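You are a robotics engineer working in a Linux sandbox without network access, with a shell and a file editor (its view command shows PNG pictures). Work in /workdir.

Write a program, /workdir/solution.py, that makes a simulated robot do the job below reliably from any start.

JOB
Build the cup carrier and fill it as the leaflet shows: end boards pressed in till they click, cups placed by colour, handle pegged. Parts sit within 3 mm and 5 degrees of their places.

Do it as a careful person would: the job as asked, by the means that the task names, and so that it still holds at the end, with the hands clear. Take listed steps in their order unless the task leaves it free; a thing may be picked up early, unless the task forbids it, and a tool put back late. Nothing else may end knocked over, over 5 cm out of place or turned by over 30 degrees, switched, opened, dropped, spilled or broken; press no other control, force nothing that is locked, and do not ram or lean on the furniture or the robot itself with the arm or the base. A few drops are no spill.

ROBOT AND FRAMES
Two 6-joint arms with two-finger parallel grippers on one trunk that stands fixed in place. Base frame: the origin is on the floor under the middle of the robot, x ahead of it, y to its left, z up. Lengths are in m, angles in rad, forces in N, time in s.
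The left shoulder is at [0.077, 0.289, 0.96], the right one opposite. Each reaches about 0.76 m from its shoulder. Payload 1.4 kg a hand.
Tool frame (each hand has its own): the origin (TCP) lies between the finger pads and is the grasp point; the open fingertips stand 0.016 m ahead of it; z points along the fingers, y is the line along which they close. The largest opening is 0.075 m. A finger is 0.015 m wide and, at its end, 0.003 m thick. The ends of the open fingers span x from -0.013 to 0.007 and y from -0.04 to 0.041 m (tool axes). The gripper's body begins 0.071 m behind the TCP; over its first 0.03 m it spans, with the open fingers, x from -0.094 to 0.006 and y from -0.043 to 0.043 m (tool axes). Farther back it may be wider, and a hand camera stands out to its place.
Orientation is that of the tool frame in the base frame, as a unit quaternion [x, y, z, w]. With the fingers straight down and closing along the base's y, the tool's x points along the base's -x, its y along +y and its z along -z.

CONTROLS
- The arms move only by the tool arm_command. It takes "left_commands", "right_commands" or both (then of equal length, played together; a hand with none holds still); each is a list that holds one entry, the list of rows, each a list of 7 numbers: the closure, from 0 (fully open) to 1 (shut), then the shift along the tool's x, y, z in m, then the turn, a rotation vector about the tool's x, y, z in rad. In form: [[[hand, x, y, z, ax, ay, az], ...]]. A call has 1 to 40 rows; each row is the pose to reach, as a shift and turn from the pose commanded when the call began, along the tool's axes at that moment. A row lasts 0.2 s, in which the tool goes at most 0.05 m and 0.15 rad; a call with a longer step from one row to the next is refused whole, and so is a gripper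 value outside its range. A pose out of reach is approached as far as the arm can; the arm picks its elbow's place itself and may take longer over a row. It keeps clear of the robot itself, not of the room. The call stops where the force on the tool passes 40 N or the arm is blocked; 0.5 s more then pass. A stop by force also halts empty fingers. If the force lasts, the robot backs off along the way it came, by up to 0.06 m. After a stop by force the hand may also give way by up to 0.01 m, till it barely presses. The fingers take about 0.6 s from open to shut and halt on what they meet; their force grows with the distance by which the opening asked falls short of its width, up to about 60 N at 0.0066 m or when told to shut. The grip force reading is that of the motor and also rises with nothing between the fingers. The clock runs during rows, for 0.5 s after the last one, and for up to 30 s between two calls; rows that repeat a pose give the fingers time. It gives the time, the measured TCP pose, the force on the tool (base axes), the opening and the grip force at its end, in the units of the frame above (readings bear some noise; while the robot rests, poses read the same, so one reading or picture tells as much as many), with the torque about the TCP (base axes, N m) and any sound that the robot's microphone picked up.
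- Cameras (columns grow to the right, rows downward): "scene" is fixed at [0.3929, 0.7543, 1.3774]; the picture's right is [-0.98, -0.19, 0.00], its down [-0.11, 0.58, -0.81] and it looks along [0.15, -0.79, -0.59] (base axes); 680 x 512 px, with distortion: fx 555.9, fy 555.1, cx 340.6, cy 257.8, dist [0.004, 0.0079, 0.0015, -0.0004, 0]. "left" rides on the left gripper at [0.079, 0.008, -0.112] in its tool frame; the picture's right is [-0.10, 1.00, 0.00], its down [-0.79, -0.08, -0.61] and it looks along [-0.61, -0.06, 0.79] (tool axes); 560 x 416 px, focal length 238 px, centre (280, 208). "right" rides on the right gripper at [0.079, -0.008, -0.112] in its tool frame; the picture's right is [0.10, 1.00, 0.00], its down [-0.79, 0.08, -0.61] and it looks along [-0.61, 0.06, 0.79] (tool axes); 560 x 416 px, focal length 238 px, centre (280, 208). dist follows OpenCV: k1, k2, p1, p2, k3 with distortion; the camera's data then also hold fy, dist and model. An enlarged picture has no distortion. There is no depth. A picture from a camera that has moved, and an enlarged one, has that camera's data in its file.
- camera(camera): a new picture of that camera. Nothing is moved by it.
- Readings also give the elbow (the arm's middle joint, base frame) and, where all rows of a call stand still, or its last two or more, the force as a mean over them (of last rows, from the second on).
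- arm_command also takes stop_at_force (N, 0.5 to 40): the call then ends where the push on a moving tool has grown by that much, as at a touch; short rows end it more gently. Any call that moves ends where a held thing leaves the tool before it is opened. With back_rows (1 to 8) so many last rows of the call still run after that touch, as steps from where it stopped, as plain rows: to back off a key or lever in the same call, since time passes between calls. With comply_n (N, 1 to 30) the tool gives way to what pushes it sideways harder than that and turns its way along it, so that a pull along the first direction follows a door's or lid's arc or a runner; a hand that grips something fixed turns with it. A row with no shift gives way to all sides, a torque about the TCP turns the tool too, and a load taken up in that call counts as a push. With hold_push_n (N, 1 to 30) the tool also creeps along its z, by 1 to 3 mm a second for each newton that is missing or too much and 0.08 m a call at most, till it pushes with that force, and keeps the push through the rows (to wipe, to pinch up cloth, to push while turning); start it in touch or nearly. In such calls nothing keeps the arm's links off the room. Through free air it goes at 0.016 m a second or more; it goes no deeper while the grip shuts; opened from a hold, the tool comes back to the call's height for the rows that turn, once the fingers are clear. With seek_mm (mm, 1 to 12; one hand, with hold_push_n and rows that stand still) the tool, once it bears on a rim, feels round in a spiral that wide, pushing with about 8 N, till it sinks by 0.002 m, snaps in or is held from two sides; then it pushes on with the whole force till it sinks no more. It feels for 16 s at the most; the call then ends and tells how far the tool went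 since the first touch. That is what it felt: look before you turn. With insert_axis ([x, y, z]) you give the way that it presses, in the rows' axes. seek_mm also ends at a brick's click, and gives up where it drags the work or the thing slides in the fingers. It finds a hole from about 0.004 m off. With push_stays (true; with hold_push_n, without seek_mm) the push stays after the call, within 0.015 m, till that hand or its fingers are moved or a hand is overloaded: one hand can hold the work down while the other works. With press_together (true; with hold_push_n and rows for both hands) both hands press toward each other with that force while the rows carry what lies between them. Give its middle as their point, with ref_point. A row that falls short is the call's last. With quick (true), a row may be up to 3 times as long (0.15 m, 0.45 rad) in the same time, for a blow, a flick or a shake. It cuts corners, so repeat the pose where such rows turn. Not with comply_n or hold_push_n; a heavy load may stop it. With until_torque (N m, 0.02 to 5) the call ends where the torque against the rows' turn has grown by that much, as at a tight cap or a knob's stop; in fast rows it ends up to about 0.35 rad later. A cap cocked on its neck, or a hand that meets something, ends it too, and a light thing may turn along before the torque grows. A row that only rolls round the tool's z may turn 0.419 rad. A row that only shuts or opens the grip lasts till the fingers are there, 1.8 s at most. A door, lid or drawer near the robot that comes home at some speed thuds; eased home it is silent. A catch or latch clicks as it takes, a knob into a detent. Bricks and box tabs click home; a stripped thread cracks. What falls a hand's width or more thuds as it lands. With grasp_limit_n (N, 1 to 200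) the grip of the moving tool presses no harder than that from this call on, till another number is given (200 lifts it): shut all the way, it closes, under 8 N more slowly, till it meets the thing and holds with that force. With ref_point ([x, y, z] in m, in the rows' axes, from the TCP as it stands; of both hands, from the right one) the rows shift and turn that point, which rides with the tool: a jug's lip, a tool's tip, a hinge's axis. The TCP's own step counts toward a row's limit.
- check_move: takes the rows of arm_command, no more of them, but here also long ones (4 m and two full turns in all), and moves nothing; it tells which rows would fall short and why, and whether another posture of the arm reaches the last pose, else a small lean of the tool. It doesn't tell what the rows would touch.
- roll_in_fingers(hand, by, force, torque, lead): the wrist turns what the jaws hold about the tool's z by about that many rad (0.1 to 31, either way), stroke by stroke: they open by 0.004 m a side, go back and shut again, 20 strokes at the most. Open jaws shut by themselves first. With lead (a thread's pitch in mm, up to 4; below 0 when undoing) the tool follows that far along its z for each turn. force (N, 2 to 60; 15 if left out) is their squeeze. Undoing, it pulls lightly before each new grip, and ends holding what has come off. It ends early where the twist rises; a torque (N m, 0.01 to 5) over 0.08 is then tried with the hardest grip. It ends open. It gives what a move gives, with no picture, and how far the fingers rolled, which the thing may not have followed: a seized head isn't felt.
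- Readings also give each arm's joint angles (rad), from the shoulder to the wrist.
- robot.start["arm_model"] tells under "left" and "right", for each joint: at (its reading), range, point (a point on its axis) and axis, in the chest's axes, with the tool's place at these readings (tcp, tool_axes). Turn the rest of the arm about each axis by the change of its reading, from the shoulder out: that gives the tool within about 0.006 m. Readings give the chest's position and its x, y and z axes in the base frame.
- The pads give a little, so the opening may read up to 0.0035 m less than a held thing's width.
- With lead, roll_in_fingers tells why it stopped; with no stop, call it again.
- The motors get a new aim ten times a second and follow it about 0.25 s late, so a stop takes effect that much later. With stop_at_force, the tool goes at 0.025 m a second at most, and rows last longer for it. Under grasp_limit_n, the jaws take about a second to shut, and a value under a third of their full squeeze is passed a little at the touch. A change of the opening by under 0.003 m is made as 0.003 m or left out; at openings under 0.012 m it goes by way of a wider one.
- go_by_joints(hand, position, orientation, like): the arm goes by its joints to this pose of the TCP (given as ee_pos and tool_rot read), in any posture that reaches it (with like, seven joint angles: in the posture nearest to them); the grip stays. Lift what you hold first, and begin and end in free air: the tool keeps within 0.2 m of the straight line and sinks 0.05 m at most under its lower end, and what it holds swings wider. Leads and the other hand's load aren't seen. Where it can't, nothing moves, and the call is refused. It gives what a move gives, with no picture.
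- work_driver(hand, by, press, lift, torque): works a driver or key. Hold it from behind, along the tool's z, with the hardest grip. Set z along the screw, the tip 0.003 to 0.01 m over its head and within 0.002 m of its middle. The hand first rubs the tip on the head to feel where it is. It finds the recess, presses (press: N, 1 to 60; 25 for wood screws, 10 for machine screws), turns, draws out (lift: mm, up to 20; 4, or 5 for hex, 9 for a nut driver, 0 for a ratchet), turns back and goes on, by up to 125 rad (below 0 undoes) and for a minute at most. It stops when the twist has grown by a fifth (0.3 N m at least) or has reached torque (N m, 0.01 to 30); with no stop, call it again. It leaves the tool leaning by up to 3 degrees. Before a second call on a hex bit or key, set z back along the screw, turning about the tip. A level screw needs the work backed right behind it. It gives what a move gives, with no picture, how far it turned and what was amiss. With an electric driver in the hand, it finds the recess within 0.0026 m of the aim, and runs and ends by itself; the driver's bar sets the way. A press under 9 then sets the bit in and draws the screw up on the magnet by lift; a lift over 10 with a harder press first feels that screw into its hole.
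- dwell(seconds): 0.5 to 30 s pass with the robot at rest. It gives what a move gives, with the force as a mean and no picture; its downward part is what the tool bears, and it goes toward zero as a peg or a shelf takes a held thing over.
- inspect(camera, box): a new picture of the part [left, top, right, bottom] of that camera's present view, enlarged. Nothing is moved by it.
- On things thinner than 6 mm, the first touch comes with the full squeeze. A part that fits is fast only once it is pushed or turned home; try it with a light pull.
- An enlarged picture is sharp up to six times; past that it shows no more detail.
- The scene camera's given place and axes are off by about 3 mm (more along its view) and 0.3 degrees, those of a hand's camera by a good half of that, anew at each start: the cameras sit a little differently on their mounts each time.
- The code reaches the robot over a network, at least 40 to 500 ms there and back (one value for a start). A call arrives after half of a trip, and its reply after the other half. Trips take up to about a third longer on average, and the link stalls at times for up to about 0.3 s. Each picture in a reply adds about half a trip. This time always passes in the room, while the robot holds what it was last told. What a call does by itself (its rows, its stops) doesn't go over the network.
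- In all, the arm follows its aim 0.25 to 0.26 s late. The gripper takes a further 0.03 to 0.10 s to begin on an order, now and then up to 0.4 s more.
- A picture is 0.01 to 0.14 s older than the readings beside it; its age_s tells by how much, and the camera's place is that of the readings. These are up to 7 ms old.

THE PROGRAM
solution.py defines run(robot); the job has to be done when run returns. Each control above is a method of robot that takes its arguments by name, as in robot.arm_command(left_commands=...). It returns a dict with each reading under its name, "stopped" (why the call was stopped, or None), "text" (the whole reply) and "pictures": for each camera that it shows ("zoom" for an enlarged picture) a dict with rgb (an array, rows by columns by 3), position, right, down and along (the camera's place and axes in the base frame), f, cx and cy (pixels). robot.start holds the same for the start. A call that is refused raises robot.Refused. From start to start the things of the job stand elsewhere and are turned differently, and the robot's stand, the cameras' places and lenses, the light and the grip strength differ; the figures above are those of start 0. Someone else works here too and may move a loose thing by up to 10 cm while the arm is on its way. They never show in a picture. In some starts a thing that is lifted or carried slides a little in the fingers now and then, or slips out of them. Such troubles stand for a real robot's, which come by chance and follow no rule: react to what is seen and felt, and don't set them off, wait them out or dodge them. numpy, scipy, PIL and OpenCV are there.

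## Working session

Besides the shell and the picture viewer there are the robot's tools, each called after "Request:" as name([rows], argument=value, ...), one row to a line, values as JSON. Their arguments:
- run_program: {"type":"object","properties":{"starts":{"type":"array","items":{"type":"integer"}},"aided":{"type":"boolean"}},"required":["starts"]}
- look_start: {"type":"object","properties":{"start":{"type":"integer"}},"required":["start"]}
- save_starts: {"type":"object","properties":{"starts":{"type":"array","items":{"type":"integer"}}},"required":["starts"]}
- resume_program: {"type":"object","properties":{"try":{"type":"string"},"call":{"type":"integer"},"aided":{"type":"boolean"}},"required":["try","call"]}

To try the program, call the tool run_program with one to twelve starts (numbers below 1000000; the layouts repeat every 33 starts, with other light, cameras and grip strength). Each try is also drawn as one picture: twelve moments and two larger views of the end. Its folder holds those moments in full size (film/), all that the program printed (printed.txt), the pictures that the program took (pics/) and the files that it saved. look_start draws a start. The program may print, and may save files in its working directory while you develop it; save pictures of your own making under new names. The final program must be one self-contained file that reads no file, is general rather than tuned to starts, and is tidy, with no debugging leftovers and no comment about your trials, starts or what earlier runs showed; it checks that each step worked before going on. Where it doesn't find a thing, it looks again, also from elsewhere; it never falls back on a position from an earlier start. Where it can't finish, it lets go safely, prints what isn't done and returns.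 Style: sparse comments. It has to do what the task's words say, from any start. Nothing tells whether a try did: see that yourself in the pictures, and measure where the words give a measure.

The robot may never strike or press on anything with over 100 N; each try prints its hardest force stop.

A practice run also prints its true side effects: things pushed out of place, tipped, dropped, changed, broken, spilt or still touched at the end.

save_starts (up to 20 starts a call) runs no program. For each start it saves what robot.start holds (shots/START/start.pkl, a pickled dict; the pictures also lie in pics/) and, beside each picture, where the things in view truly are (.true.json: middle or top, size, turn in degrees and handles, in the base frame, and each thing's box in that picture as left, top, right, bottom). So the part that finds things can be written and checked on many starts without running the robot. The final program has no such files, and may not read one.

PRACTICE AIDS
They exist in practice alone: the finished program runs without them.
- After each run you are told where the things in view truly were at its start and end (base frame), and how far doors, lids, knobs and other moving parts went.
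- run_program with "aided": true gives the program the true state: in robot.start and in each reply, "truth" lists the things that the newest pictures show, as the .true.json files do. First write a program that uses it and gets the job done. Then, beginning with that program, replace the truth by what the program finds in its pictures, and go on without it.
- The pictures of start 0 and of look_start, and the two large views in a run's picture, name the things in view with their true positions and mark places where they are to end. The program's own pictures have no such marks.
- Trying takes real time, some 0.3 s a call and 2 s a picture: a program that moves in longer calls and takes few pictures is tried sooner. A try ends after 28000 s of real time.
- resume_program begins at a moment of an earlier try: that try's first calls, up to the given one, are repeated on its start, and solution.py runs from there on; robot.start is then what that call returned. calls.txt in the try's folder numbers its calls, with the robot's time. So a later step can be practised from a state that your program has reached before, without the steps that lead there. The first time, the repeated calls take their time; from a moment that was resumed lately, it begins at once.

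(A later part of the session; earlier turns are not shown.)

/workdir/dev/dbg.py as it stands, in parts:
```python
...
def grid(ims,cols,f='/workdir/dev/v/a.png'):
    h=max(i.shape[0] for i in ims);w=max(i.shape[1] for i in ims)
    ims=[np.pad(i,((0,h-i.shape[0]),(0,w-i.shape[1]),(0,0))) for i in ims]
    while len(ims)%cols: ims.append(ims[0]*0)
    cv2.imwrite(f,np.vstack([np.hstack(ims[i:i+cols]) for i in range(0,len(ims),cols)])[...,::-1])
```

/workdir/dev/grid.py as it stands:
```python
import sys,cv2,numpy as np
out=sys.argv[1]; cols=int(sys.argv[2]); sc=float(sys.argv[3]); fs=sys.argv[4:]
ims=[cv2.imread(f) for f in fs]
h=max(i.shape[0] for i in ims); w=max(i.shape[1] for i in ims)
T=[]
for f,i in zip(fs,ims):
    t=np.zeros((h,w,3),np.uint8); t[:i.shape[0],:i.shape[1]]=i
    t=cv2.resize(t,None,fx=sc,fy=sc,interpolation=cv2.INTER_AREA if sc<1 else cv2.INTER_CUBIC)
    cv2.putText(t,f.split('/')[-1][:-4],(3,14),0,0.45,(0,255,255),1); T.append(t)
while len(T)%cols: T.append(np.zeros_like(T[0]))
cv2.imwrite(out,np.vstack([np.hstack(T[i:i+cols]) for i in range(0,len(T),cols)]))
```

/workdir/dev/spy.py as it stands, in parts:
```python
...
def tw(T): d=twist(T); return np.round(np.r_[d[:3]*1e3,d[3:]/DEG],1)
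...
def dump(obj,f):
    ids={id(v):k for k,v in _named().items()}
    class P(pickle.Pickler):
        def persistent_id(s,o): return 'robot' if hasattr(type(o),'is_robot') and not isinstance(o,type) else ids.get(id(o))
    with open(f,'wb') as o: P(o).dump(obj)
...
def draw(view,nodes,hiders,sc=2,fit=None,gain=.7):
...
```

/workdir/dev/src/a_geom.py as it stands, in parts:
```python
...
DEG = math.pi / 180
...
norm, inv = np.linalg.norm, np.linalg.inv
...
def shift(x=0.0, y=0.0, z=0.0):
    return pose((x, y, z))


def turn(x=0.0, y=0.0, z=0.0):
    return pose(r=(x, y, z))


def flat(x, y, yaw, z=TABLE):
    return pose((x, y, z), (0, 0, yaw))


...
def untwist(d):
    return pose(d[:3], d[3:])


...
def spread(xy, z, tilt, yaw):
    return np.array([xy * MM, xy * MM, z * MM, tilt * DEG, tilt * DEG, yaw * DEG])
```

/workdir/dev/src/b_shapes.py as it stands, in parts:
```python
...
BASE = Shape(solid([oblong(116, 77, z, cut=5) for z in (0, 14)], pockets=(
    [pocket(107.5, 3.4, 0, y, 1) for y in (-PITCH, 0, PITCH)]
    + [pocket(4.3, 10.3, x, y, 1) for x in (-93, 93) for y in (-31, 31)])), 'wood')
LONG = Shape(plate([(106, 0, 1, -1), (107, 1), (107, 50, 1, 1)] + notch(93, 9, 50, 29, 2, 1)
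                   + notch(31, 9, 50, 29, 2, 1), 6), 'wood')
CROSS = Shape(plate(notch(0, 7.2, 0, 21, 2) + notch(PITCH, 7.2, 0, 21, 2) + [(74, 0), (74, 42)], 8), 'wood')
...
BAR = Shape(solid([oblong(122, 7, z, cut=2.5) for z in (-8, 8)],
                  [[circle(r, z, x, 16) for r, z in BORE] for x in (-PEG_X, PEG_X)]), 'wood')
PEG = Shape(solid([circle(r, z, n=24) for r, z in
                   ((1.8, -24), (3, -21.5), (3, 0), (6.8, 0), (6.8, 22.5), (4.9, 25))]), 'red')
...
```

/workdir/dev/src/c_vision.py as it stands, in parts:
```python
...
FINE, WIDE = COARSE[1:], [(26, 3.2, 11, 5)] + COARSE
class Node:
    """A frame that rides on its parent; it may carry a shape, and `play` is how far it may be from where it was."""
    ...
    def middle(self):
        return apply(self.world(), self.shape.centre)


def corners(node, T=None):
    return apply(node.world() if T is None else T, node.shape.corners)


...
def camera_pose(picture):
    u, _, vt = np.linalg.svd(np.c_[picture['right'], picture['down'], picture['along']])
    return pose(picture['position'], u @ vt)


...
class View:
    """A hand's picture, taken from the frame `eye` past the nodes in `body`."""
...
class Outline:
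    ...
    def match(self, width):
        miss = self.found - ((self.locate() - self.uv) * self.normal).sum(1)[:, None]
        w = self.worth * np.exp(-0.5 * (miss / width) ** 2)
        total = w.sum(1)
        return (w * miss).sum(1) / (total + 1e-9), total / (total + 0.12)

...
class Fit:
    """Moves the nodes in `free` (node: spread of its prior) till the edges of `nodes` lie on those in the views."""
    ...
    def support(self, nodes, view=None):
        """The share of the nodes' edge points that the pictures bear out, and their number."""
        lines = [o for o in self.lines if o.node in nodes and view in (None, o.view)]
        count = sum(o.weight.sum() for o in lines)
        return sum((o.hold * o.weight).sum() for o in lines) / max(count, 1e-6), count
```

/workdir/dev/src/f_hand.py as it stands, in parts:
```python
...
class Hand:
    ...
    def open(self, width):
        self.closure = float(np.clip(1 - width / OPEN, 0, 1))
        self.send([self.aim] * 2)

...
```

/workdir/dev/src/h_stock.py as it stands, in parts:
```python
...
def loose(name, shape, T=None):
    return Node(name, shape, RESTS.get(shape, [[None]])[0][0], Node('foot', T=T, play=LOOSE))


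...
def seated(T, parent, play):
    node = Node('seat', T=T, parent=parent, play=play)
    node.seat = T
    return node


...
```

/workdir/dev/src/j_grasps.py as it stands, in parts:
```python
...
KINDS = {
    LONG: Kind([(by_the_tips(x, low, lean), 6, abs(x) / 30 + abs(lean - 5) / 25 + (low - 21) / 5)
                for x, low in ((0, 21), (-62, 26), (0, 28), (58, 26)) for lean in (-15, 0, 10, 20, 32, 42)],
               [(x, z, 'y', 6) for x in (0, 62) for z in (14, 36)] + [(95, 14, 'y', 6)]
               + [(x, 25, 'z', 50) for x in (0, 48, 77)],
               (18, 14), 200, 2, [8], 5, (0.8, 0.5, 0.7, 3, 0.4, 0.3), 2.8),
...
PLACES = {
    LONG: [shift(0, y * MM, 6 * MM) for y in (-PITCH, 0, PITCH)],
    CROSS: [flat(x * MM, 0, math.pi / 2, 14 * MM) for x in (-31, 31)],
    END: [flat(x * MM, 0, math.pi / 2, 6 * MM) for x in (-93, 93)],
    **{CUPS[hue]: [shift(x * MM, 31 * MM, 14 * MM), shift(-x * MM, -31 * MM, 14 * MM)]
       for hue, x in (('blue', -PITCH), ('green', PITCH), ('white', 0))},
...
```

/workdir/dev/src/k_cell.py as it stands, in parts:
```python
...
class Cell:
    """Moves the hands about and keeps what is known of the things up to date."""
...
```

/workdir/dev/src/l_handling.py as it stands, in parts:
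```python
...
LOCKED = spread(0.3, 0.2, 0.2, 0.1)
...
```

```bash
cd /workdir/dev; grep -n "def view" -A26 src/f_hand.py; cat > t123.py <<'EOF'
from dbg import *
from PIL import Image
D='../runs/044_start144/pics/'
def pic(n):
    f=glob.glob(D+f'{n}_*.png')[0];p=json.load(open(f[:-4]+'.json'));p['rgb']=np.array(Image.open(f).convert('RGB'));return p
def build(yaw=92):
    base=loose('base',BASE,flat(.421,.078,yaw*DEG));things=[base]
    for shape,Ts in PLACES.items():
        for T in Ts:
            host=base if shape is not PEG else bar
            n=Node({PEG:'peg',BAR:'bar'}.get(shape,shape.hue),shape,parent=seated(T,host,KINDS[shape].play if shape not in(LONG,CROSS) else LOCKED));things.append(n)
            if shape is BAR: bar=n
    return things
class H:
    load=None
    def trust(s): pass
def mk(n,cloth,things):
    p=pic(n);h=H();mount=shift(0.079,0,-0.112)@turn(y=-0.657)@turn(z=math.pi/2)
    h.tool=Node('tool',T=camera_pose(p)@inv(mount),play=spread(2.5,2.5,.4,.4));eye=Node('eye',T=mount,parent=h.tool)
    v=View(p,eye,(),cloth);v.zoom=v.f/238
    best=(0,)
    T0=h.tool.T;rng=np.random.default_rng(0)
    for k in range(14):
        h.tool.T=T0@untwist(rng.normal(size=6)*[.004,.004,.004,.04,.04,.04]*(k>0))
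        fit=Fit([v],things,things,{h.tool:spread(8,8,4,4)},[(50,5,22,10)]+WIDE,{h.tool:T0})
        s=fit.support(things)[0]
        if s>best[0]:best=(s,h.tool.T)
        if s>.75:break
    h.tool.T=best[1];print(n,round(best[0],2),tw(inv(T0)@h.tool.T),flush=True)
    return h,v
if __name__=='__main__':
    p=pic(890);cloth=View(p,Node('e',T=camera_pose(p))).cloth
    things=build();peg=things[-1];print(peg.middle());peg.parent.T=peg.parent.seat@shift(z=.0175)
    S={n:mk(n,cloth,things) for n in(1082,1083,1089,1090,1092,1093,1101,1102)}
    pickle.dump((cloth,{n:h.tool.T for n,(h,v) in S.items()}),open('t123.pkl','wb'))
    grid([draw(v,things,things,1) for h,v in S.values()],4)
EOF
OMP_NUM_THREADS=1 timeout 560 python t123.py
```

```text
186:    def view(self, focus=None, hiders=()):
187-        """A picture, enlarged about the points `focus` as far as the camera has them in view."""
188-        size = self.lens.size
189-        uv = np.array([[0, 0], size]) if focus is None else np.clip(self.lens.project(focus), 0, size)
190-        part = max((np.ptp(uv, axis=0) + 24) / size)
191-        if part > 0.9:
192-            picture = self.robot.camera(camera=self.name)['pictures'][self.name]
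193-        else:
194-            half = max(part, 0.25) * size / 2
195-            middle = np.clip((uv.min(0) + uv.max(0)) / 2, half, size - half)
196-            box = np.round(np.r_[middle - half, middle + half]).astype(int).tolist()
197-            picture = self.robot.inspect(camera=self.name, box=box)['pictures']['zoom']
198-        view = View(picture, self.eye, [*self.lens.body, *hiders], self.cloth)
199-        view.zoom, self.cloth = view.f / self.lens.f, view.cloth
200-        return view
[0.4173 0.1849 0.8665]
1082 0.75 [ 5.2  2.2 -4.8 -1.9 -1.7  2.5]
1083 0.81 [ 2.7  3.3  3.9 -0.9  2.4 -1. ]
1089 0.73 [ 4.1  3.   0.7  2.   1.6 -0.1]
1090 0.79 [ 4.4  4.1 -2.3 -0.4  0.7  2.1]
1092 0.73 [ 3.  -1.5  3.   2.1  0.2 -1.7]
1093 0.74 [ 6.3  2.4 -3.3 -1.   0.1  1.8]
1101 0.72 [ 4.9  2.2  1.1  1.9  1.5 -0.1]
1102 0.71 [ 3.1  5.8 -5.2 -0.4 -0.2  1.2]
```

View /workdir/dev/v/a.png

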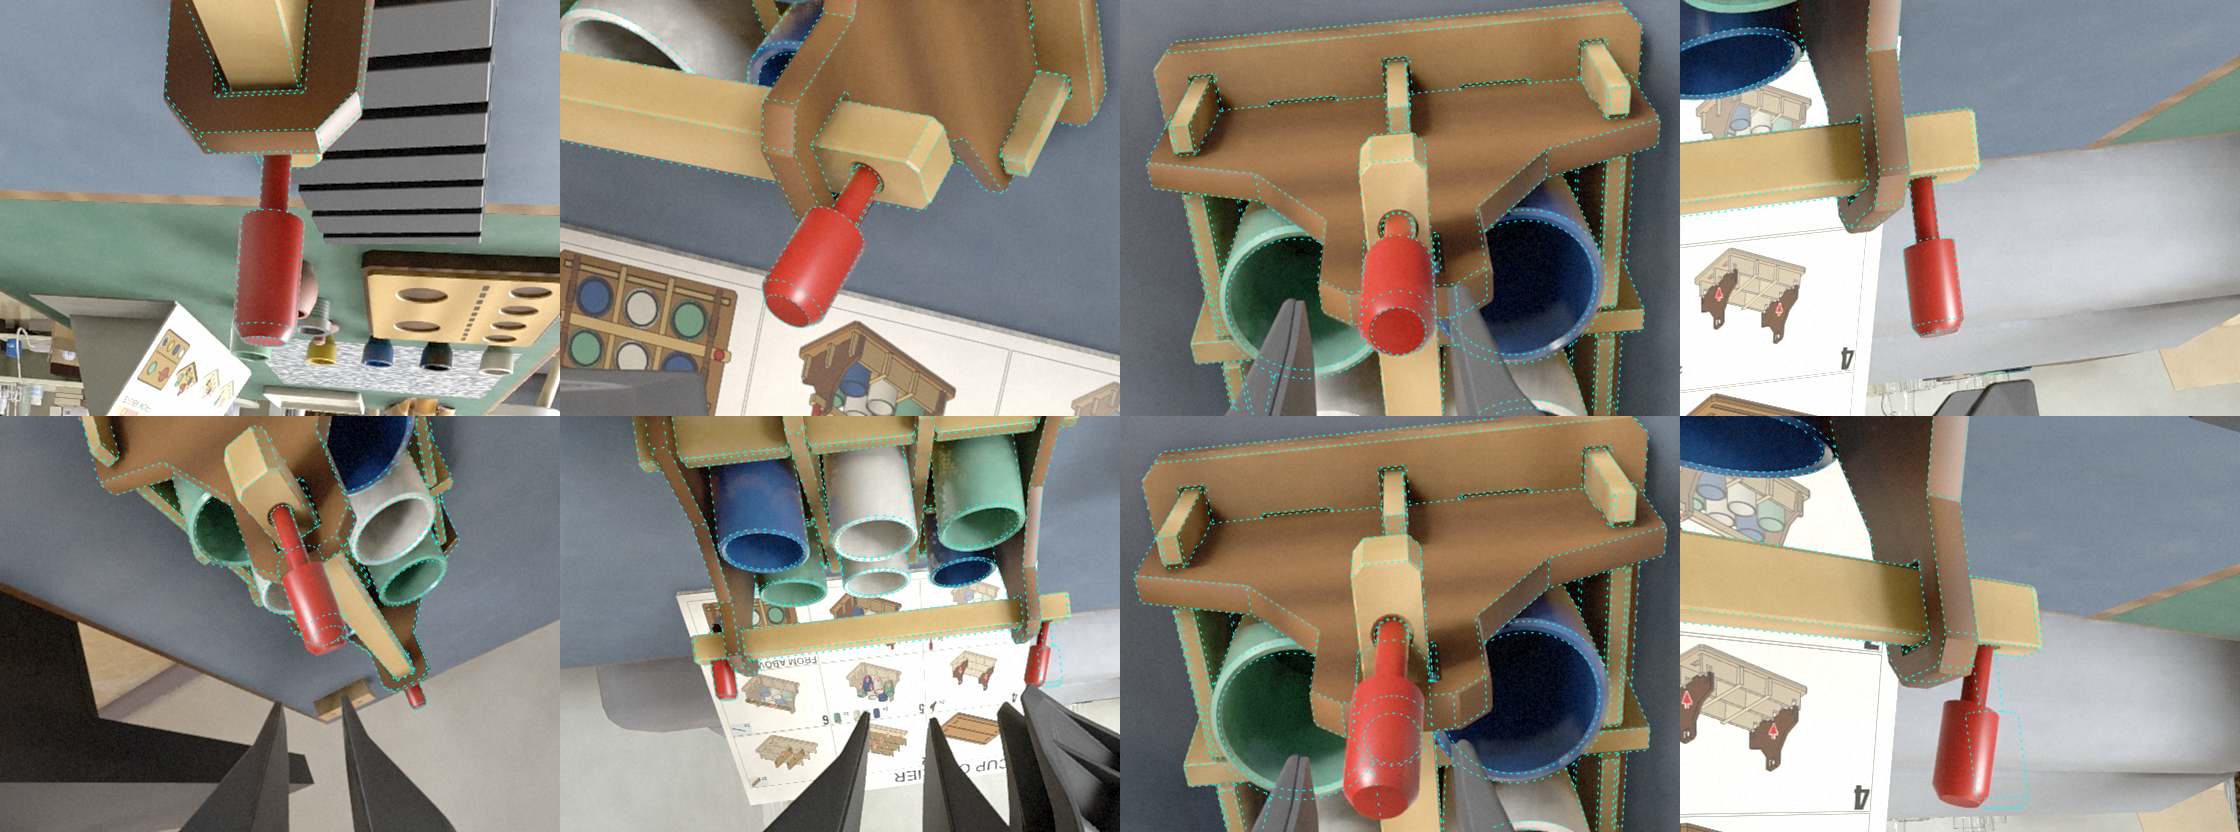

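```bash
cd /workdir/dev; cat > t124.py <<'EOF'
from t123 import *
cloth,TT=pickle.load(open('t123.pkl','rb'))
mount=shift(0.079,0,-0.112)@turn(y=-0.657)@turn(z=math.pi/2)
def sight(n,err):
    h=H();h.tool=Node('tool',T=TT[n]@untwist(err),play=spread(2.5,2.5,.4,.4));eye=Node('eye',T=mount,parent=h.tool)
    v=View(pic(n),eye,(),cloth);v.zoom=v.f/238;return h,v
rng=np.random.default_rng(1)
for pair_ in ((1082,1083),(1089,1090),(1092,1093),(1101,1102)):
  for d0,sc in((.0175,0),(.0175,1),(.0175,1.5),(.0175,2),(0,1)):
    things=build();peg=things[-1];peg.parent.T=peg.parent.seat@shift(z=d0)
    c=Cell.__new__(Cell);c.things=things;S=[sight(n,rng.normal(size=6)*sc*[.002,.002,.002,.007,.007,.007]) for n in pair_];c.hands=[h for h,v in S]
    try: c.match([v for h,v in S],[(h,corners(peg)) for h,v in S],peg,())
    except Upset as u: print(u)
    print(pair_,d0,sc,'->',tw(inv(peg.parent.seat)@peg.parent.T),flush=True)
EOF
OMP_NUM_THREADS=1 timeout 560 python t124.py
```

```text
  . look [2.7, 4.0] [np.float64(0.8), np.float64(0.84)] 48 [ 0.5 -0.2  0.1 -0.1  0.3 -0.6] [ 0.   0.5 -0.6  0.2 -0.1  0.4] [np.float64(1.21), np.float64(1.2), np.float64(1.21)] 0.81 [np.float64(0.81), np.float64(0.82)]
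(1082, 1083) 0.0175 0 -> [ 0.  -0.1 17.6 -1.1 -0.7  0. ]
  . look [2.7, 4.0] [np.float64(0.8), np.float64(0.84)] 51 [ 1.9 -0.3  0.7 -0.   0.2 -0.4] [ 0.3  0.7 -0.3  0.4 -0.4  0.2] [np.float64(1.22), np.float64(1.21), np.float64(1.22)] 0.82 [np.float64(0.82), np.float64(0.82)]
(1082, 1083) 0.0175 1 -> [ 0.  -0.1 17.6 -1.2 -0.7  0. ]
  . look [2.7, 4.0] [np.float64(0.74), np.float64(0.81)] 48 [ 8.5  5.  -0.   0.1  0.1 -0.1] [-5.6  4.5  0.7 -0.5 -0.5 -0.1] [np.float64(0.61), np.float64(0.92), np.float64(1.05), np.float64(1.07)] 0.61 [np.float64(0.62), np.float64(0.59)]
(1082, 1083) 0.0175 1.5 -> [-0.2 -0.4 10.6 -0.7 -0.4 -0. ]
  . look [2.7, 4.0] [np.float64(0.76), np.float64(0.81)] 34 [ 3.1  3.6 -1.7  0.   0.3 -0.1] [-0.8  3.4  0.8 -0.  -0.3  0.2] [np.float64(0.86), np.float64(0.82), np.float64(1.09), np.float64(1.1)] 0.64 [np.float64(0.66), np.float64(0.62)]
(1082, 1083) 0.0175 2 -> [-0.2 -0.6 11.8 -1.  -0.4 -0. ]
  . look [2.7, 4.0] [np.float64(0.74), np.float64(0.81)] 17 [-0.4 -1.5 -1.5  0.1  0.2 -0.4] [ 0.4  1.8 -2.   0.1  0.1  0.1] [np.float64(1.01), np.float64(1.0), np.float64(1.05), np.float64(1.06)] 0.57 [np.float64(0.57), np.float64(0.57)]
(1082, 1083) 0 1 -> [-0.2 -0.4  7.4 -0.5 -0.3 -0. ]
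  . look [4.0, 4.0] [np.float64(0.77), np.float64(0.83)] 58 [ 0.7  0.3  0.1 -0.3 -0.2  0.1] [ 1.3 -0.5 -0.2 -0.  -0.3 -0.2] [np.float64(1.19), np.float64(1.18), np.float64(1.18)] 0.8 [np.float64(0.79), np.float64(0.82)]
(1089, 1090) 0.0175 0 -> [ 0.3  0.3 18.1 -1.2  0.1 -0. ]
  . look [4.0, 4.0] [np.float64(0.76), np.float64(0.83)] 63 [ 1.8 -0.3 -0.3 -0.6 -0.2  0.3] [ 1.3 -1.  -1.  -0.2  0.2  0.1] [np.float64(1.18), np.float64(1.18), np.float64(1.18)] 0.8 [np.float64(0.79), np.float64(0.82)]
(1089, 1090) 0.0175 1 -> [ 0.3  0.2 18.2 -1.1  0.1 -0. ]
  . look [4.0, 4.0] [np.float64(0.77), np.float64(0.82)] 71 [-0.4 -2.1  2.2 -0.3 -0.6 -0.3] [-2.3 -0.4  0.1 -0.1 -0.7  0.8] [np.float64(1.11), np.float64(1.18), np.float64(1.18)] 0.8 [np.float64(0.79), np.float64(0.82)]
(1089, 1090) 0.0175 1.5 -> [ 0.2  0.3 18.1 -1.2  0.1 -0. ]
  . look [4.0, 4.0] [np.float64(0.77), np.float64(0.83)] 71 [ 2.2  1.4  6.1 -0.6  0.  -0.4] [ 1.6 -1.8 -2.3 -0.1  0.1  0.9] [np.float64(1.17), np.float64(1.18), np.float64(1.18)] 0.8 [np.float64(0.78), np.float64(0.82)]
(1089, 1090) 0.0175 2 -> [ 0.5  0.3 17.8 -1.1  0.3 -0. ]
  . look [4.0, 4.0] [np.float64(0.74), np.float64(0.77)] 27 [-1.7  0.7  1.4 -0.4 -0.1 -0. ] [ 2.2  0.9  0.3  0.1  0.  -0.3] [np.float64(1.01), np.float64(1.02), np.float64(1.01), np.float64(1.0)] 0.53 [np.float64(0.64), np.float64(0.37)]
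(1089, 1090) 0 1 -> [ 0.8  0.1 -1.8 -0.4  1.5 -0. ]
  . look [1.6, 1.7] [np.float64(0.77), np.float64(0.79)] 43 [ 0.1 -0.8  0.7 -0.2  0.   0.2] [-0.5  0.2  0.6  0.1  0.3 -0. ] [np.float64(1.01), np.float64(1.0), np.float64(0.97), np.float64(1.02)] 0.48 [np.float64(0.56), np.float64(0.29)]
(1092, 1093) 0.0175 0 -> [-0.4  0.2 15.9 -0.4 -0.   0. ]
  . look [1.6, 1.7] [np.float64(0.77), np.float64(0.79)] 41 [-0.1 -1.5  1.8  0.1  0.1  0.5] [-0.3  1.5  2.2 -0.4  0.3 -0.1] [np.float64(1.01), np.float64(1.02), np.float64(0.98), np.float64(1.0)] 0.47 [np.float64(0.54), np.float64(0.32)]
(1092, 1093) 0.0175 1 -> [-0.5  0.1 14.4 -0.1 -0.4  0. ]
  . look [1.6, 1.7] [np.float64(0.76), np.float64(0.79)] 66 [-1.8 -0.8  1.  -0.5 -0.2  0.7] [-1.9  1.3  2.1  0.3  0.5 -0.9] [np.float64(1.04), np.float64(1.0), np.float64(1.04), np.float64(1.01)] 0.54 [np.float64(0.63), np.float64(0.34)]
(1092, 1093) 0.0175 1.5 -> [-0.2  0.1 16.4 -0.2 -0.3 -0. ]
  . look [1.6, 1.7] [np.float64(0.77), np.float64(0.79)] 46 [ 5.5 -1.5  8.2 -0.2 -0.5  0.3] [ 0.7  0.8 -1.2 -0.4 -0.9 -0.2] [np.float64(0.88), np.float64(0.99), np.float64(0.97), np.float64(0.99)] 0.42 [np.float64(0.47), np.float64(0.32)]
(1092, 1093) 0.0175 2 -> [-0.2  0.1  8.2 -0.1 -0.3 -0. ]
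  . look [1.6, 1.7] [np.float64(0.76), np.float64(0.79)] 18 [ 1.4 -0.7  0.5 -0.2  0.1  0.1] [ 2.6 -1.4  1.8  0.5  0.1 -0.5] [np.float64(0.97), np.float64(0.93), np.float64(0.97), np.float64(0.98)] 0.38 [np.float64(0.42), np.float64(0.28)]
(1092, 1093) 0 1 -> [ 0.   0.1  0.5 -0.1 -0.1 -0. ]
  . look [4.0, 4.0] [np.float64(0.77), np.float64(0.76)] 34 [-0.  -0.8  0.2 -0.2 -0.2 -0.1] [ 1.2 -0.3  1.5  0.1 -0.3 -0.1] [np.float64(0.94), np.float64(0.95), np.float64(1.0), np.float64(1.0)] 0.48 [np.float64(0.57), np.float64(0.33)]
(1101, 1102) 0.0175 0 -> [-0.8  0.6  5.8 -1.6 -1.   0. ]
  . look [4.0, 4.0] [np.float64(0.76), np.float64(0.74)] 77 [-1.5  3.4  0.1  0.3 -0.6  0.1] [ 0.1  3.1 -0.3 -0.3  0.  -0.1] [np.float64(0.9), np.float64(0.97), np.float64(0.96), np.float64(0.95)] 0.47 [np.float64(0.55), np.float64(0.34)]
(1101, 1102) 0.0175 1 -> [ 0.1  1.1 13.7 -1.8 -0.4  0. ]
  . look [4.0, 4.0] [np.float64(0.76), np.float64(0.76)] 55 [ 1.  -0.5  4.  -1.2  0.3 -0.2] [ 0.9  0.   0.9  0.1 -0.3  0.4] [np.float64(0.87), np.float64(1.0), np.float64(0.95), np.float64(0.99)] 0.49 [np.float64(0.57), np.float64(0.36)]
(1101, 1102) 0.0175 1.5 -> [-0.6  0.5  6.3 -1.4 -0.9 -0. ]
  . look [4.0, 4.0] [np.float64(0.76), np.float64(0.76)] 67 [ 0.7  0.1  1.5 -0.2  0.1 -0.3] [ 3.6 -0.2  2.3  0.5  0.4 -0.3] [np.float64(0.96), np.float64(0.97), np.float64(0.96), np.float64(0.99)] 0.48 [np.float64(0.56), np.float64(0.34)]
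(1101, 1102) 0.0175 2 -> [-0.6  0.6  5.6 -1.5 -1.   0. ]
  . look [4.0, 4.0] [np.float64(0.76), np.float64(0.76)] 42 [ 1.1 -0.9 -0.4 -0.4 -0.1  0.3] [ 1.9 -0.9  2.2 -0.4 -0.1  0.2] [np.float64(0.97), np.float64(0.97), np.float64(0.98), np.float64(1.0)] 0.47 [np.float64(0.57), np.float64(0.32)]
(1101, 1102) 0 1 -> [-0.8  0.6  5.7 -1.6 -0.9  0. ]
```

```bash
cd /workdir/runs/044_start144/pics; L=$(ls | grep png | sort -n | awk -F_ '$1>=745 && $1<=895'); echo $L | wc -w; python /workdir/dev/grid.py /workdir/dev/v/a.png 10 0.34 $L; awk '$1>=690 && $1<=850 {printf "%s:%d:%s ", $1,$2,substr($4,1,3)}' ../calls.txt
```

```text
56
690:1207:arm 691:1208:arm 692:1209:arm 693:1210:arm 694:1212:arm 695:1213:ins 696:1218:arm 697:1219:arm 698:1227:arm 699:1230:arm 700:1230:cam 701:1231:arm 702:1231:ins 703:1232:arm 704:1234:arm 705:1236:arm 706:1238:arm 707:1240:arm 708:1247:arm 709:1250:arm 710:1258:arm 711:1258:ins 712:1258:ins 713:1262:arm 714:1262:ins 715:1262:ins 716:1264:arm 717:1265:arm 718:1267:arm 719:1267:ins 720:1267:ins 721:1270:arm 722:1270:ins 723:1270:ins 724:1272:arm 725:1274:arm 726:1274:ins 727:1274:ins 728:1278:arm 729:1285:arm 730:1285:ins 731:1285:ins 732:1286:arm 733:1288:arm 734:1288:ins 735:1289:ins 736:1291:arm 737:1292:arm 738:1292:ins 739:1292:ins 740:1294:arm 741:1295:arm 742:1296:arm 743:1297:arm 744:1297:ins 745:1297:ins 746:1299:arm 747:1299:arm 748:1300:arm 749:1301:arm 750:1302:arm 751:1303:arm 752:1303:ins 753:1303:ins 754:1305:arm 755:1306:arm 756:1309:arm 757:1309:ins 758:1309:ins 759:1311:arm 760:1312:arm 761:1314:arm 762:1314:ins 763:1314:ins 764:1320:arm 765:1321:arm 766:1322:arm 767:1323:arm 768:1324:arm 769:1324:ins 770:1324:ins 771:1327:arm 772:1328:arm 773:1329:arm 774:1329:arm 775:1330:arm 776:1330:ins 777:1331:ins 778:1332:arm 779:1333:arm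 780:1333:ins 781:1333:ins 782:1335:arm 783:1336:arm 784:1336:ins 785:1336:ins 786:1337:arm 787:1339:arm 788:1341:arm 789:1341:ins 790:1341:ins 791:1345:arm 792:1347:arm 793:1348:arm 794:1348:ins 795:1348:ins 796:1358:arm 797:1360:arm 798:1362:arm 799:1364:arm 800:1364:ins 801:1365:ins 802:1367:arm 803:1367:ins 804:1367:ins 805:1369:arm 806:1370:arm 807:1372:arm 808:1372:ins 809:1372:ins 810:1375:arm 811:1375:ins 812:1375:ins 813:1378:arm 814:1379:arm 815:1381:arm 816:1384:arm 817:1384:ins 818:1384:ins 819:1389:arm 820:1396:arm 821:1396:cam 822:1400:arm 823:1401:arm 824:1402:arm 825:1411:arm 826:1411:ins 827:1412:ins 828:1420:arm 829:1421:cam 830:1429:arm 831:1429:cam 832:1432:arm 833:1440:arm 834:1440:ins 835:1440:ins 836:1443:arm 837:1445:arm 838:1445:ins 839:1445:ins 840:1447:arm 841:1449:arm 842:1449:ins 843:1449:ins 844:1452:arm 845:1452:ins 846:1452:ins 847:1454:arm 848:1455:arm 849:1457:arm 850:1457:ins 
```

View /workdir/dev/v/a.png

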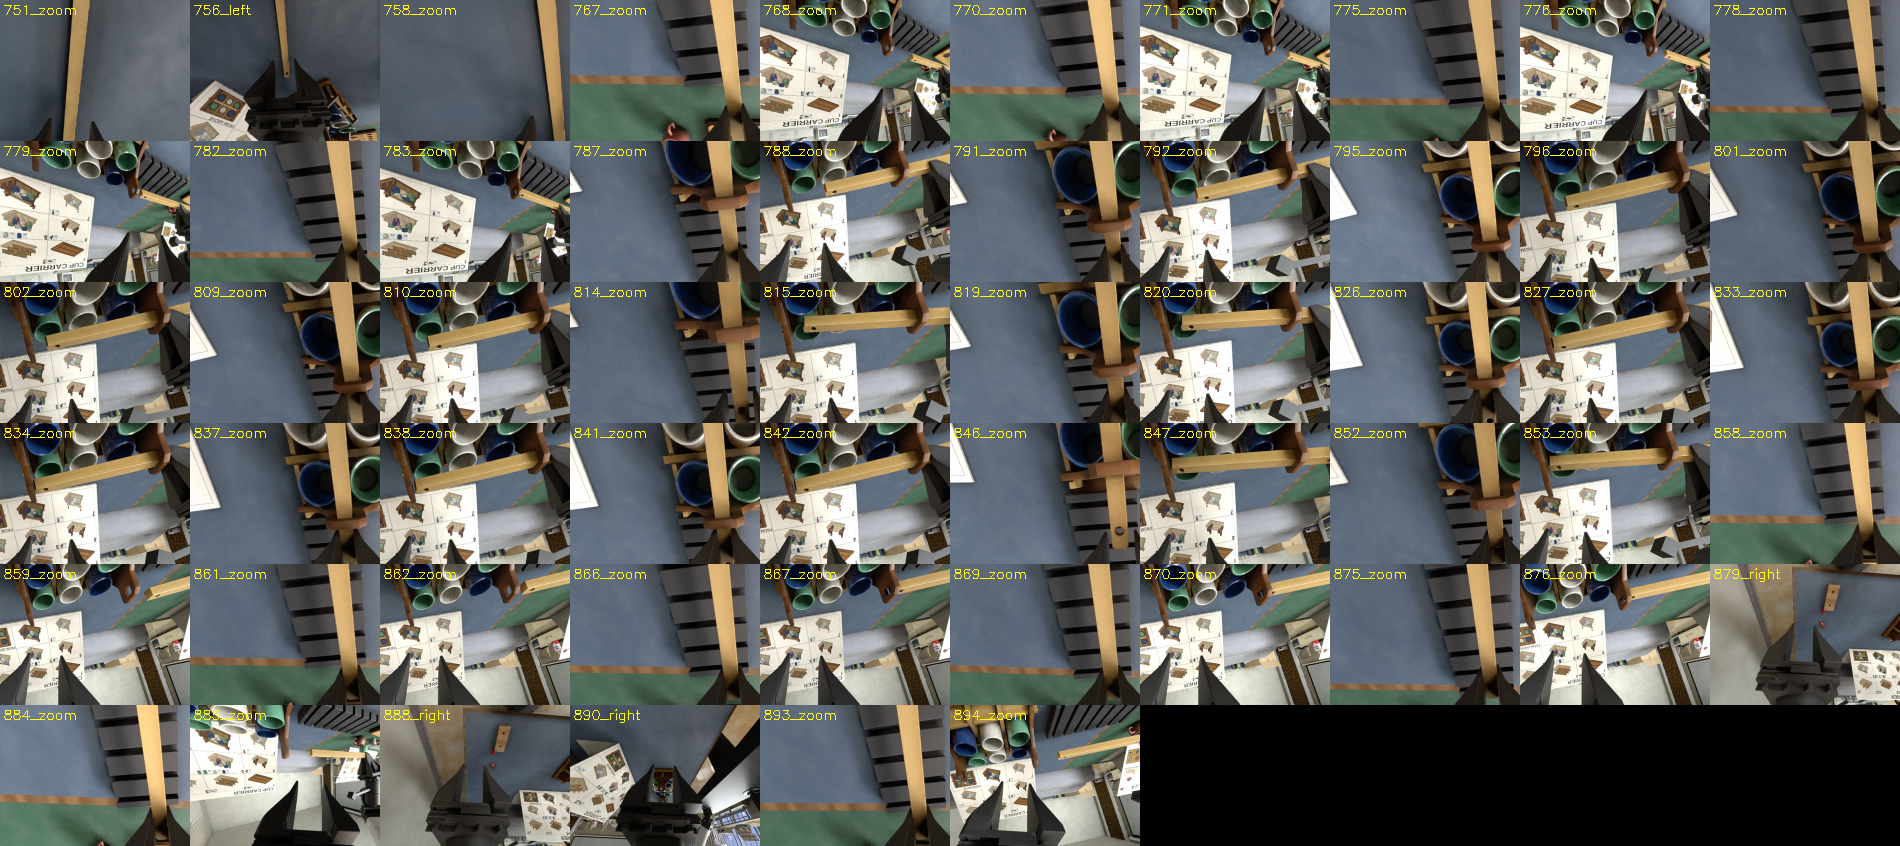

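```bash
cd /workdir/runs/044_start144/pics; python /workdir/dev/grid.py /workdir/dev/v/a.png 4 0.85 791_zoom.png 792_zoom.png 795_zoom.png 796_zoom.png 801_zoom.png 802_zoom.png 809_zoom.png 810_zoom.png 814_zoom.png 815_zoom.png 841_zoom.png 842_zoom.png; for n in 791 795 801 809 814 841; do cat ${n}_zoom.json; echo; done
```

```text
{"position": [0.3927, 0.2148, 0.9859], "right": [-0.9995, -0.0149, -0.0275], "down": [-0.0285, 0.792, 0.6099], "along": [0.0127, 0.6104, -0.792], "f": 416.0, "cx": 489.4, "cy": 363.6, "age_s": 0.05}
{"position": [0.3964, 0.1928, 0.9866], "right": [-0.9995, -0.0157, -0.0288], "down": [-0.03, 0.7932, 0.6082], "along": [0.0134, 0.6088, -0.7932], "f": 408.8, "cx": 481.0, "cy": 357.3, "age_s": 0.045}
{"position": [0.3962, 0.196, 0.9854], "right": [-0.9994, -0.0158, -0.032], "down": [-0.032, 0.7932, 0.6082], "along": [0.0158, 0.6089, -0.7931], "f": 412.5, "cx": 485.3, "cy": 360.5, "age_s": 0.037}
{"position": [0.3972, 0.197, 0.9864], "right": [-0.9995, -0.019, -0.0271], "down": [-0.0316, 0.7931, 0.6084], "along": [0.0099, 0.6089, -0.7932], "f": 414.2, "cx": 487.4, "cy": 362.0, "age_s": 0.034}
{"position": [0.3924, 0.2433, 0.9876], "right": [-0.9993, -0.0221, -0.0299], "down": [-0.0358, 0.789, 0.6132], "along": [0.0101, 0.614, -0.7893], "f": 429.9, "cx": 505.8, "cy": 375.7, "age_s": 0.039}
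{"position": [0.392, 0.2228, 0.9934], "right": [-0.9982, -0.024, -0.0566], "down": [-0.0466, 0.8948, 0.444], "along": [0.0399, 0.4458, -0.8942], "f": 405.7, "cx": 460.7, "cy": 354.6, "age_s": 0.025}
```

View /workdir/dev/v/a.png

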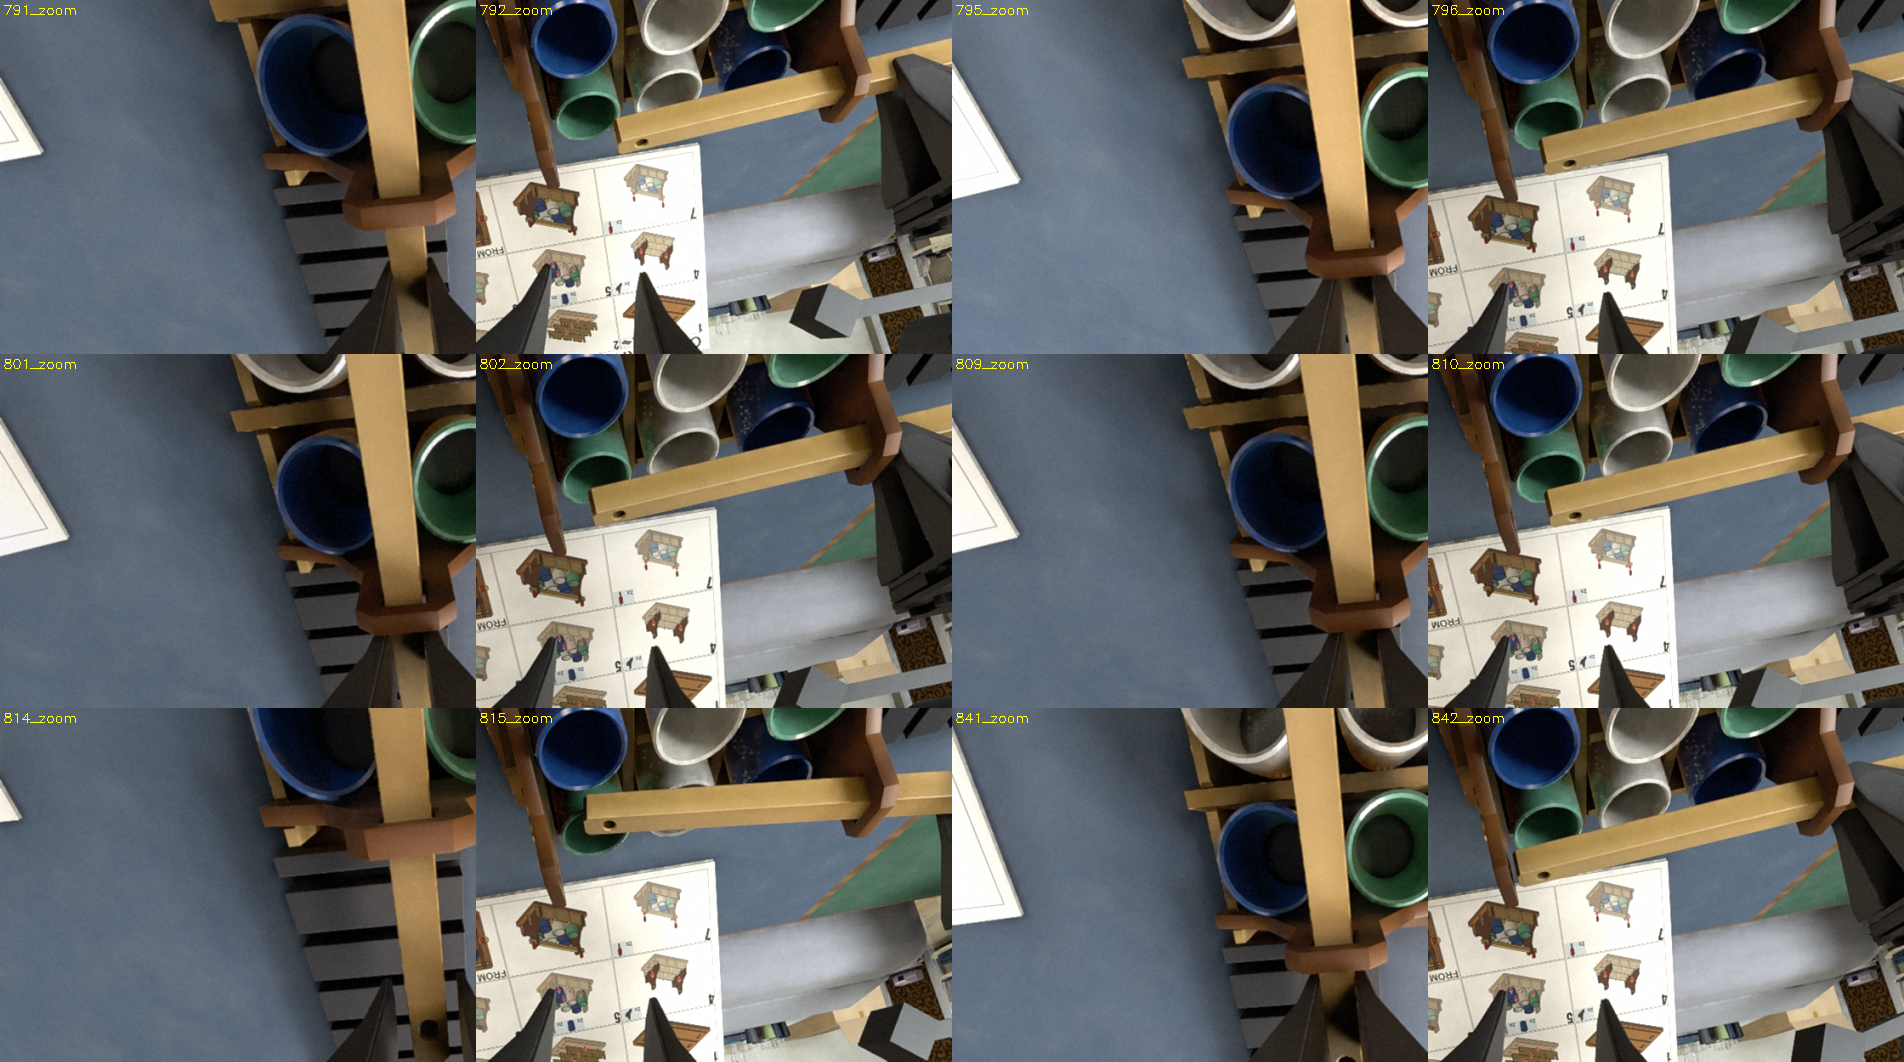

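```bash
cd /workdir/dev; cat live.py | head -70; sed -n 165,186p src/c_vision.py; grep -n "^BAR\b\|^BAR =" -A4 src/b_shapes.py; grep -n "^PEG" -A2 src/b_shapes.py; grep -n "def spread" -A4 src/*.py; grep -n "^LOOSE" src/*.py; sed -n 170,173p src/k_cell.py
```

```text
np.set_printoptions(legacy='1.25',precision=4,suppress=True,linewidth=200)
class Proxy:
    is_robot=True;truth=[]
    def __init__(s,r): s.r,s.start,s.Refused,s.n,s.t=r,r.start,r.Refused,0,0
    def __getattr__(s,k):
        def f(**a):
            s.n+=1;out=getattr(s.r,k)(**a);s.t=out.get('time_s',s.t);s.truth=(s.truth+[out['truth']])[-2:] if 'truth' in out and k in('camera','inspect') else s.truth;return out
        return f
def spy(*a):
    with open('log.txt','a') as f: print(f'{PX.n} {PX.t:.0f}s',*a,file=f)
def spy_reply(hand,reply):
    t=[l for l in reply['text'].splitlines() if not l.startswith(('left_','right_','time_s','chest','left joints','right joints'))]
    if t: spy('   reply',hand.name,' | '.join(t)[:260])
def spy_look(job,views,*a):
    for v in views: v.tones={}
    dump((job,views,*a),f'look{PX.n:04d}.pkl')
def spy_fit(job,views,fit,subject):
    with open('truth.pkl','ab') as f: pickle.dump(dict(n=PX.n,truth=PX.truth[-len(views):],subject=job.things.index(subject),held=[job.things.index(h.load) for h in job.hands if h.load],est=[(n.name,n.world(),n.middle(),n.chain()[-1] is job.base.parent) for n in job.things]),f)
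    ims=[draw(v,None,None,1,fit) for v in views];h=max(i.shape[0] for i in ims)
    cv2.imwrite(f'look{PX.n:04d}.jpg',np.hstack([np.pad(i,((0,h-i.shape[0]),(0,0),(0,0))) for i in ims])[...,::-1])
def checkpoint(job): spy('checkpoint');dump((job,PX.n),f'ck{PX.n:04d}.pkl')
def spy_move(h,before,drag,pace,free):
    with open('moves.pkl','ab') as f: pickle.dump(dict(n=PX.n,side=h.side,q0=before,q=h.q,goal=h.goal,drag=drag,sag=h.sag.copy(),push=h.push,pace=pace,free=free,load=h.load and h.load.name,force=h.force),f)
_run=run
def run(robot):
    global PX
    PX=Proxy(robot);t=time.time()
    try:
        if RESUME:
            job,PX.n=undump(RESUME,PX);upgrade(job);Job.__init__=lambda s,r:s.__dict__.update(job.__dict__);Job.begin=lambda s:None;_run(PX)
        else: _run(PX)
    except Exception as e:
        import traceback;spy(traceback.format_exc());print('EXC',repr(e))
    spy('end',round(time.time()-t),round(time.process_time()))
def spy_views(views,family,known):
    cv2.imwrite(f'look{PX.n:04d}.jpg',draw(views[-1],family,family+known,1)[...,::-1])
    for v in views: v.tones={}
    dump((views,family,known),f'find{PX.n:04d}.pkl')
class Outline:
    """Points on the edges of a node that a view can see, and the picture's edges near each of them."""

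    def __init__(self, view, node, hiders, gap):
        self.view, self.node = view, node
        s, T = node.shape, inv(view.eye.world()) @ node.world()
        sight = unit(inv(T)[:3, 3] - (s.a + s.b) / 2)
        f1, f2 = (s.n1 * sight).sum(1), (s.n2 * sight).sum(1)
        rim = (f1 > 0) != (f2 > 0)
        A, B = apply(T, s.a), apply(T, s.b)
        k = np.flatnonzero((rim | (s.sharp & (f1 > 0))) & (np.maximum(A[:, 2], B[:, 2]) > 0.03))
        length = norm(np.cross(s.b[k] - s.a[k], sight[k]), axis=1) * view.f / np.maximum((A + B)[k, 2] / 2, 0.08)
        count = np.clip(np.round(length / gap), 1, 150).astype(int)
        e = np.repeat(k, count)
        along = (np.arange(len(e)) - np.repeat(np.cumsum(count) - count, count) + 0.5) / np.repeat(count, count)
        span = np.repeat(length / count, count)
        X = s.a[e] + (s.b - s.a)[e] * along[:, None]
        ok = span > (0.3 if s is PEG else 1.2)
        ok[ok] = view.sees(apply(node.world(), X[ok]), hiders)
        e = e[ok]
        self.X, self.span, self.rim = X[ok], np.minimum(span[ok], gap), rim[e]
        self.tangent, self.out = unit(s.b - s.a)[e], unit(s.n1 + s.n2)[e]
137:BAR = Shape(solid([oblong(122, 7, z, cut=2.5) for z in (-8, 8)],
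138-                  [[circle(r, z, x, 16) for r, z in BORE] for x in (-PEG_X, PEG_X)]), 'wood')
139-PEG = Shape(solid([circle(r, z, n=24) for r, z in
140-                   ((1.8, -24), (3, -21.5), (3, 0), (6.8, 0), (6.8, 22.5), (4.9, 25))]), 'red')
141-CUPS = {hue: Shape(solid([circle(r, z) for r, z in CUP_WALL]), hue) for hue in ('blue', 'white', 'green')}
122:PEG_X = 107
123-END_EDGE = [(74, 50), (40, 66), (18.5, 100), (18.5, 131), (11.5, 138)]
124-BORE = [(3.3, -8), (3.3, 7.5), (3.8, 8)]
--
139:PEG = Shape(solid([circle(r, z, n=24) for r, z in
140-                   ((1.8, -24), (3, -21.5), (3, 0), (6.8, 0), (6.8, 22.5), (4.9, 25))]), 'red')
141-CUPS = {hue: Shape(solid([circle(r, z) for r, z in CUP_WALL]), hue) for hue in ('blue', 'white', 'green')}
src/a_geom.py:113:def spread(xy, z, tilt, yaw):
src/a_geom.py-114-    return np.array([xy * MM, xy * MM, z * MM, tilt * DEG, tilt * DEG, yaw * DEG])
src/e_find.py:6:LOOSE, STRAY = spread(3, 0, 0, 2), spread(3, 3, 2, 2)
        if better: spy('reconsidered', tw(tries[0][1]), tw(seat.T), round(tries[0][0], 2), round(max(tries, key=first)[0], 2))  #DBG
        return better

    def watch(self, hand, points, worker_joints):
```

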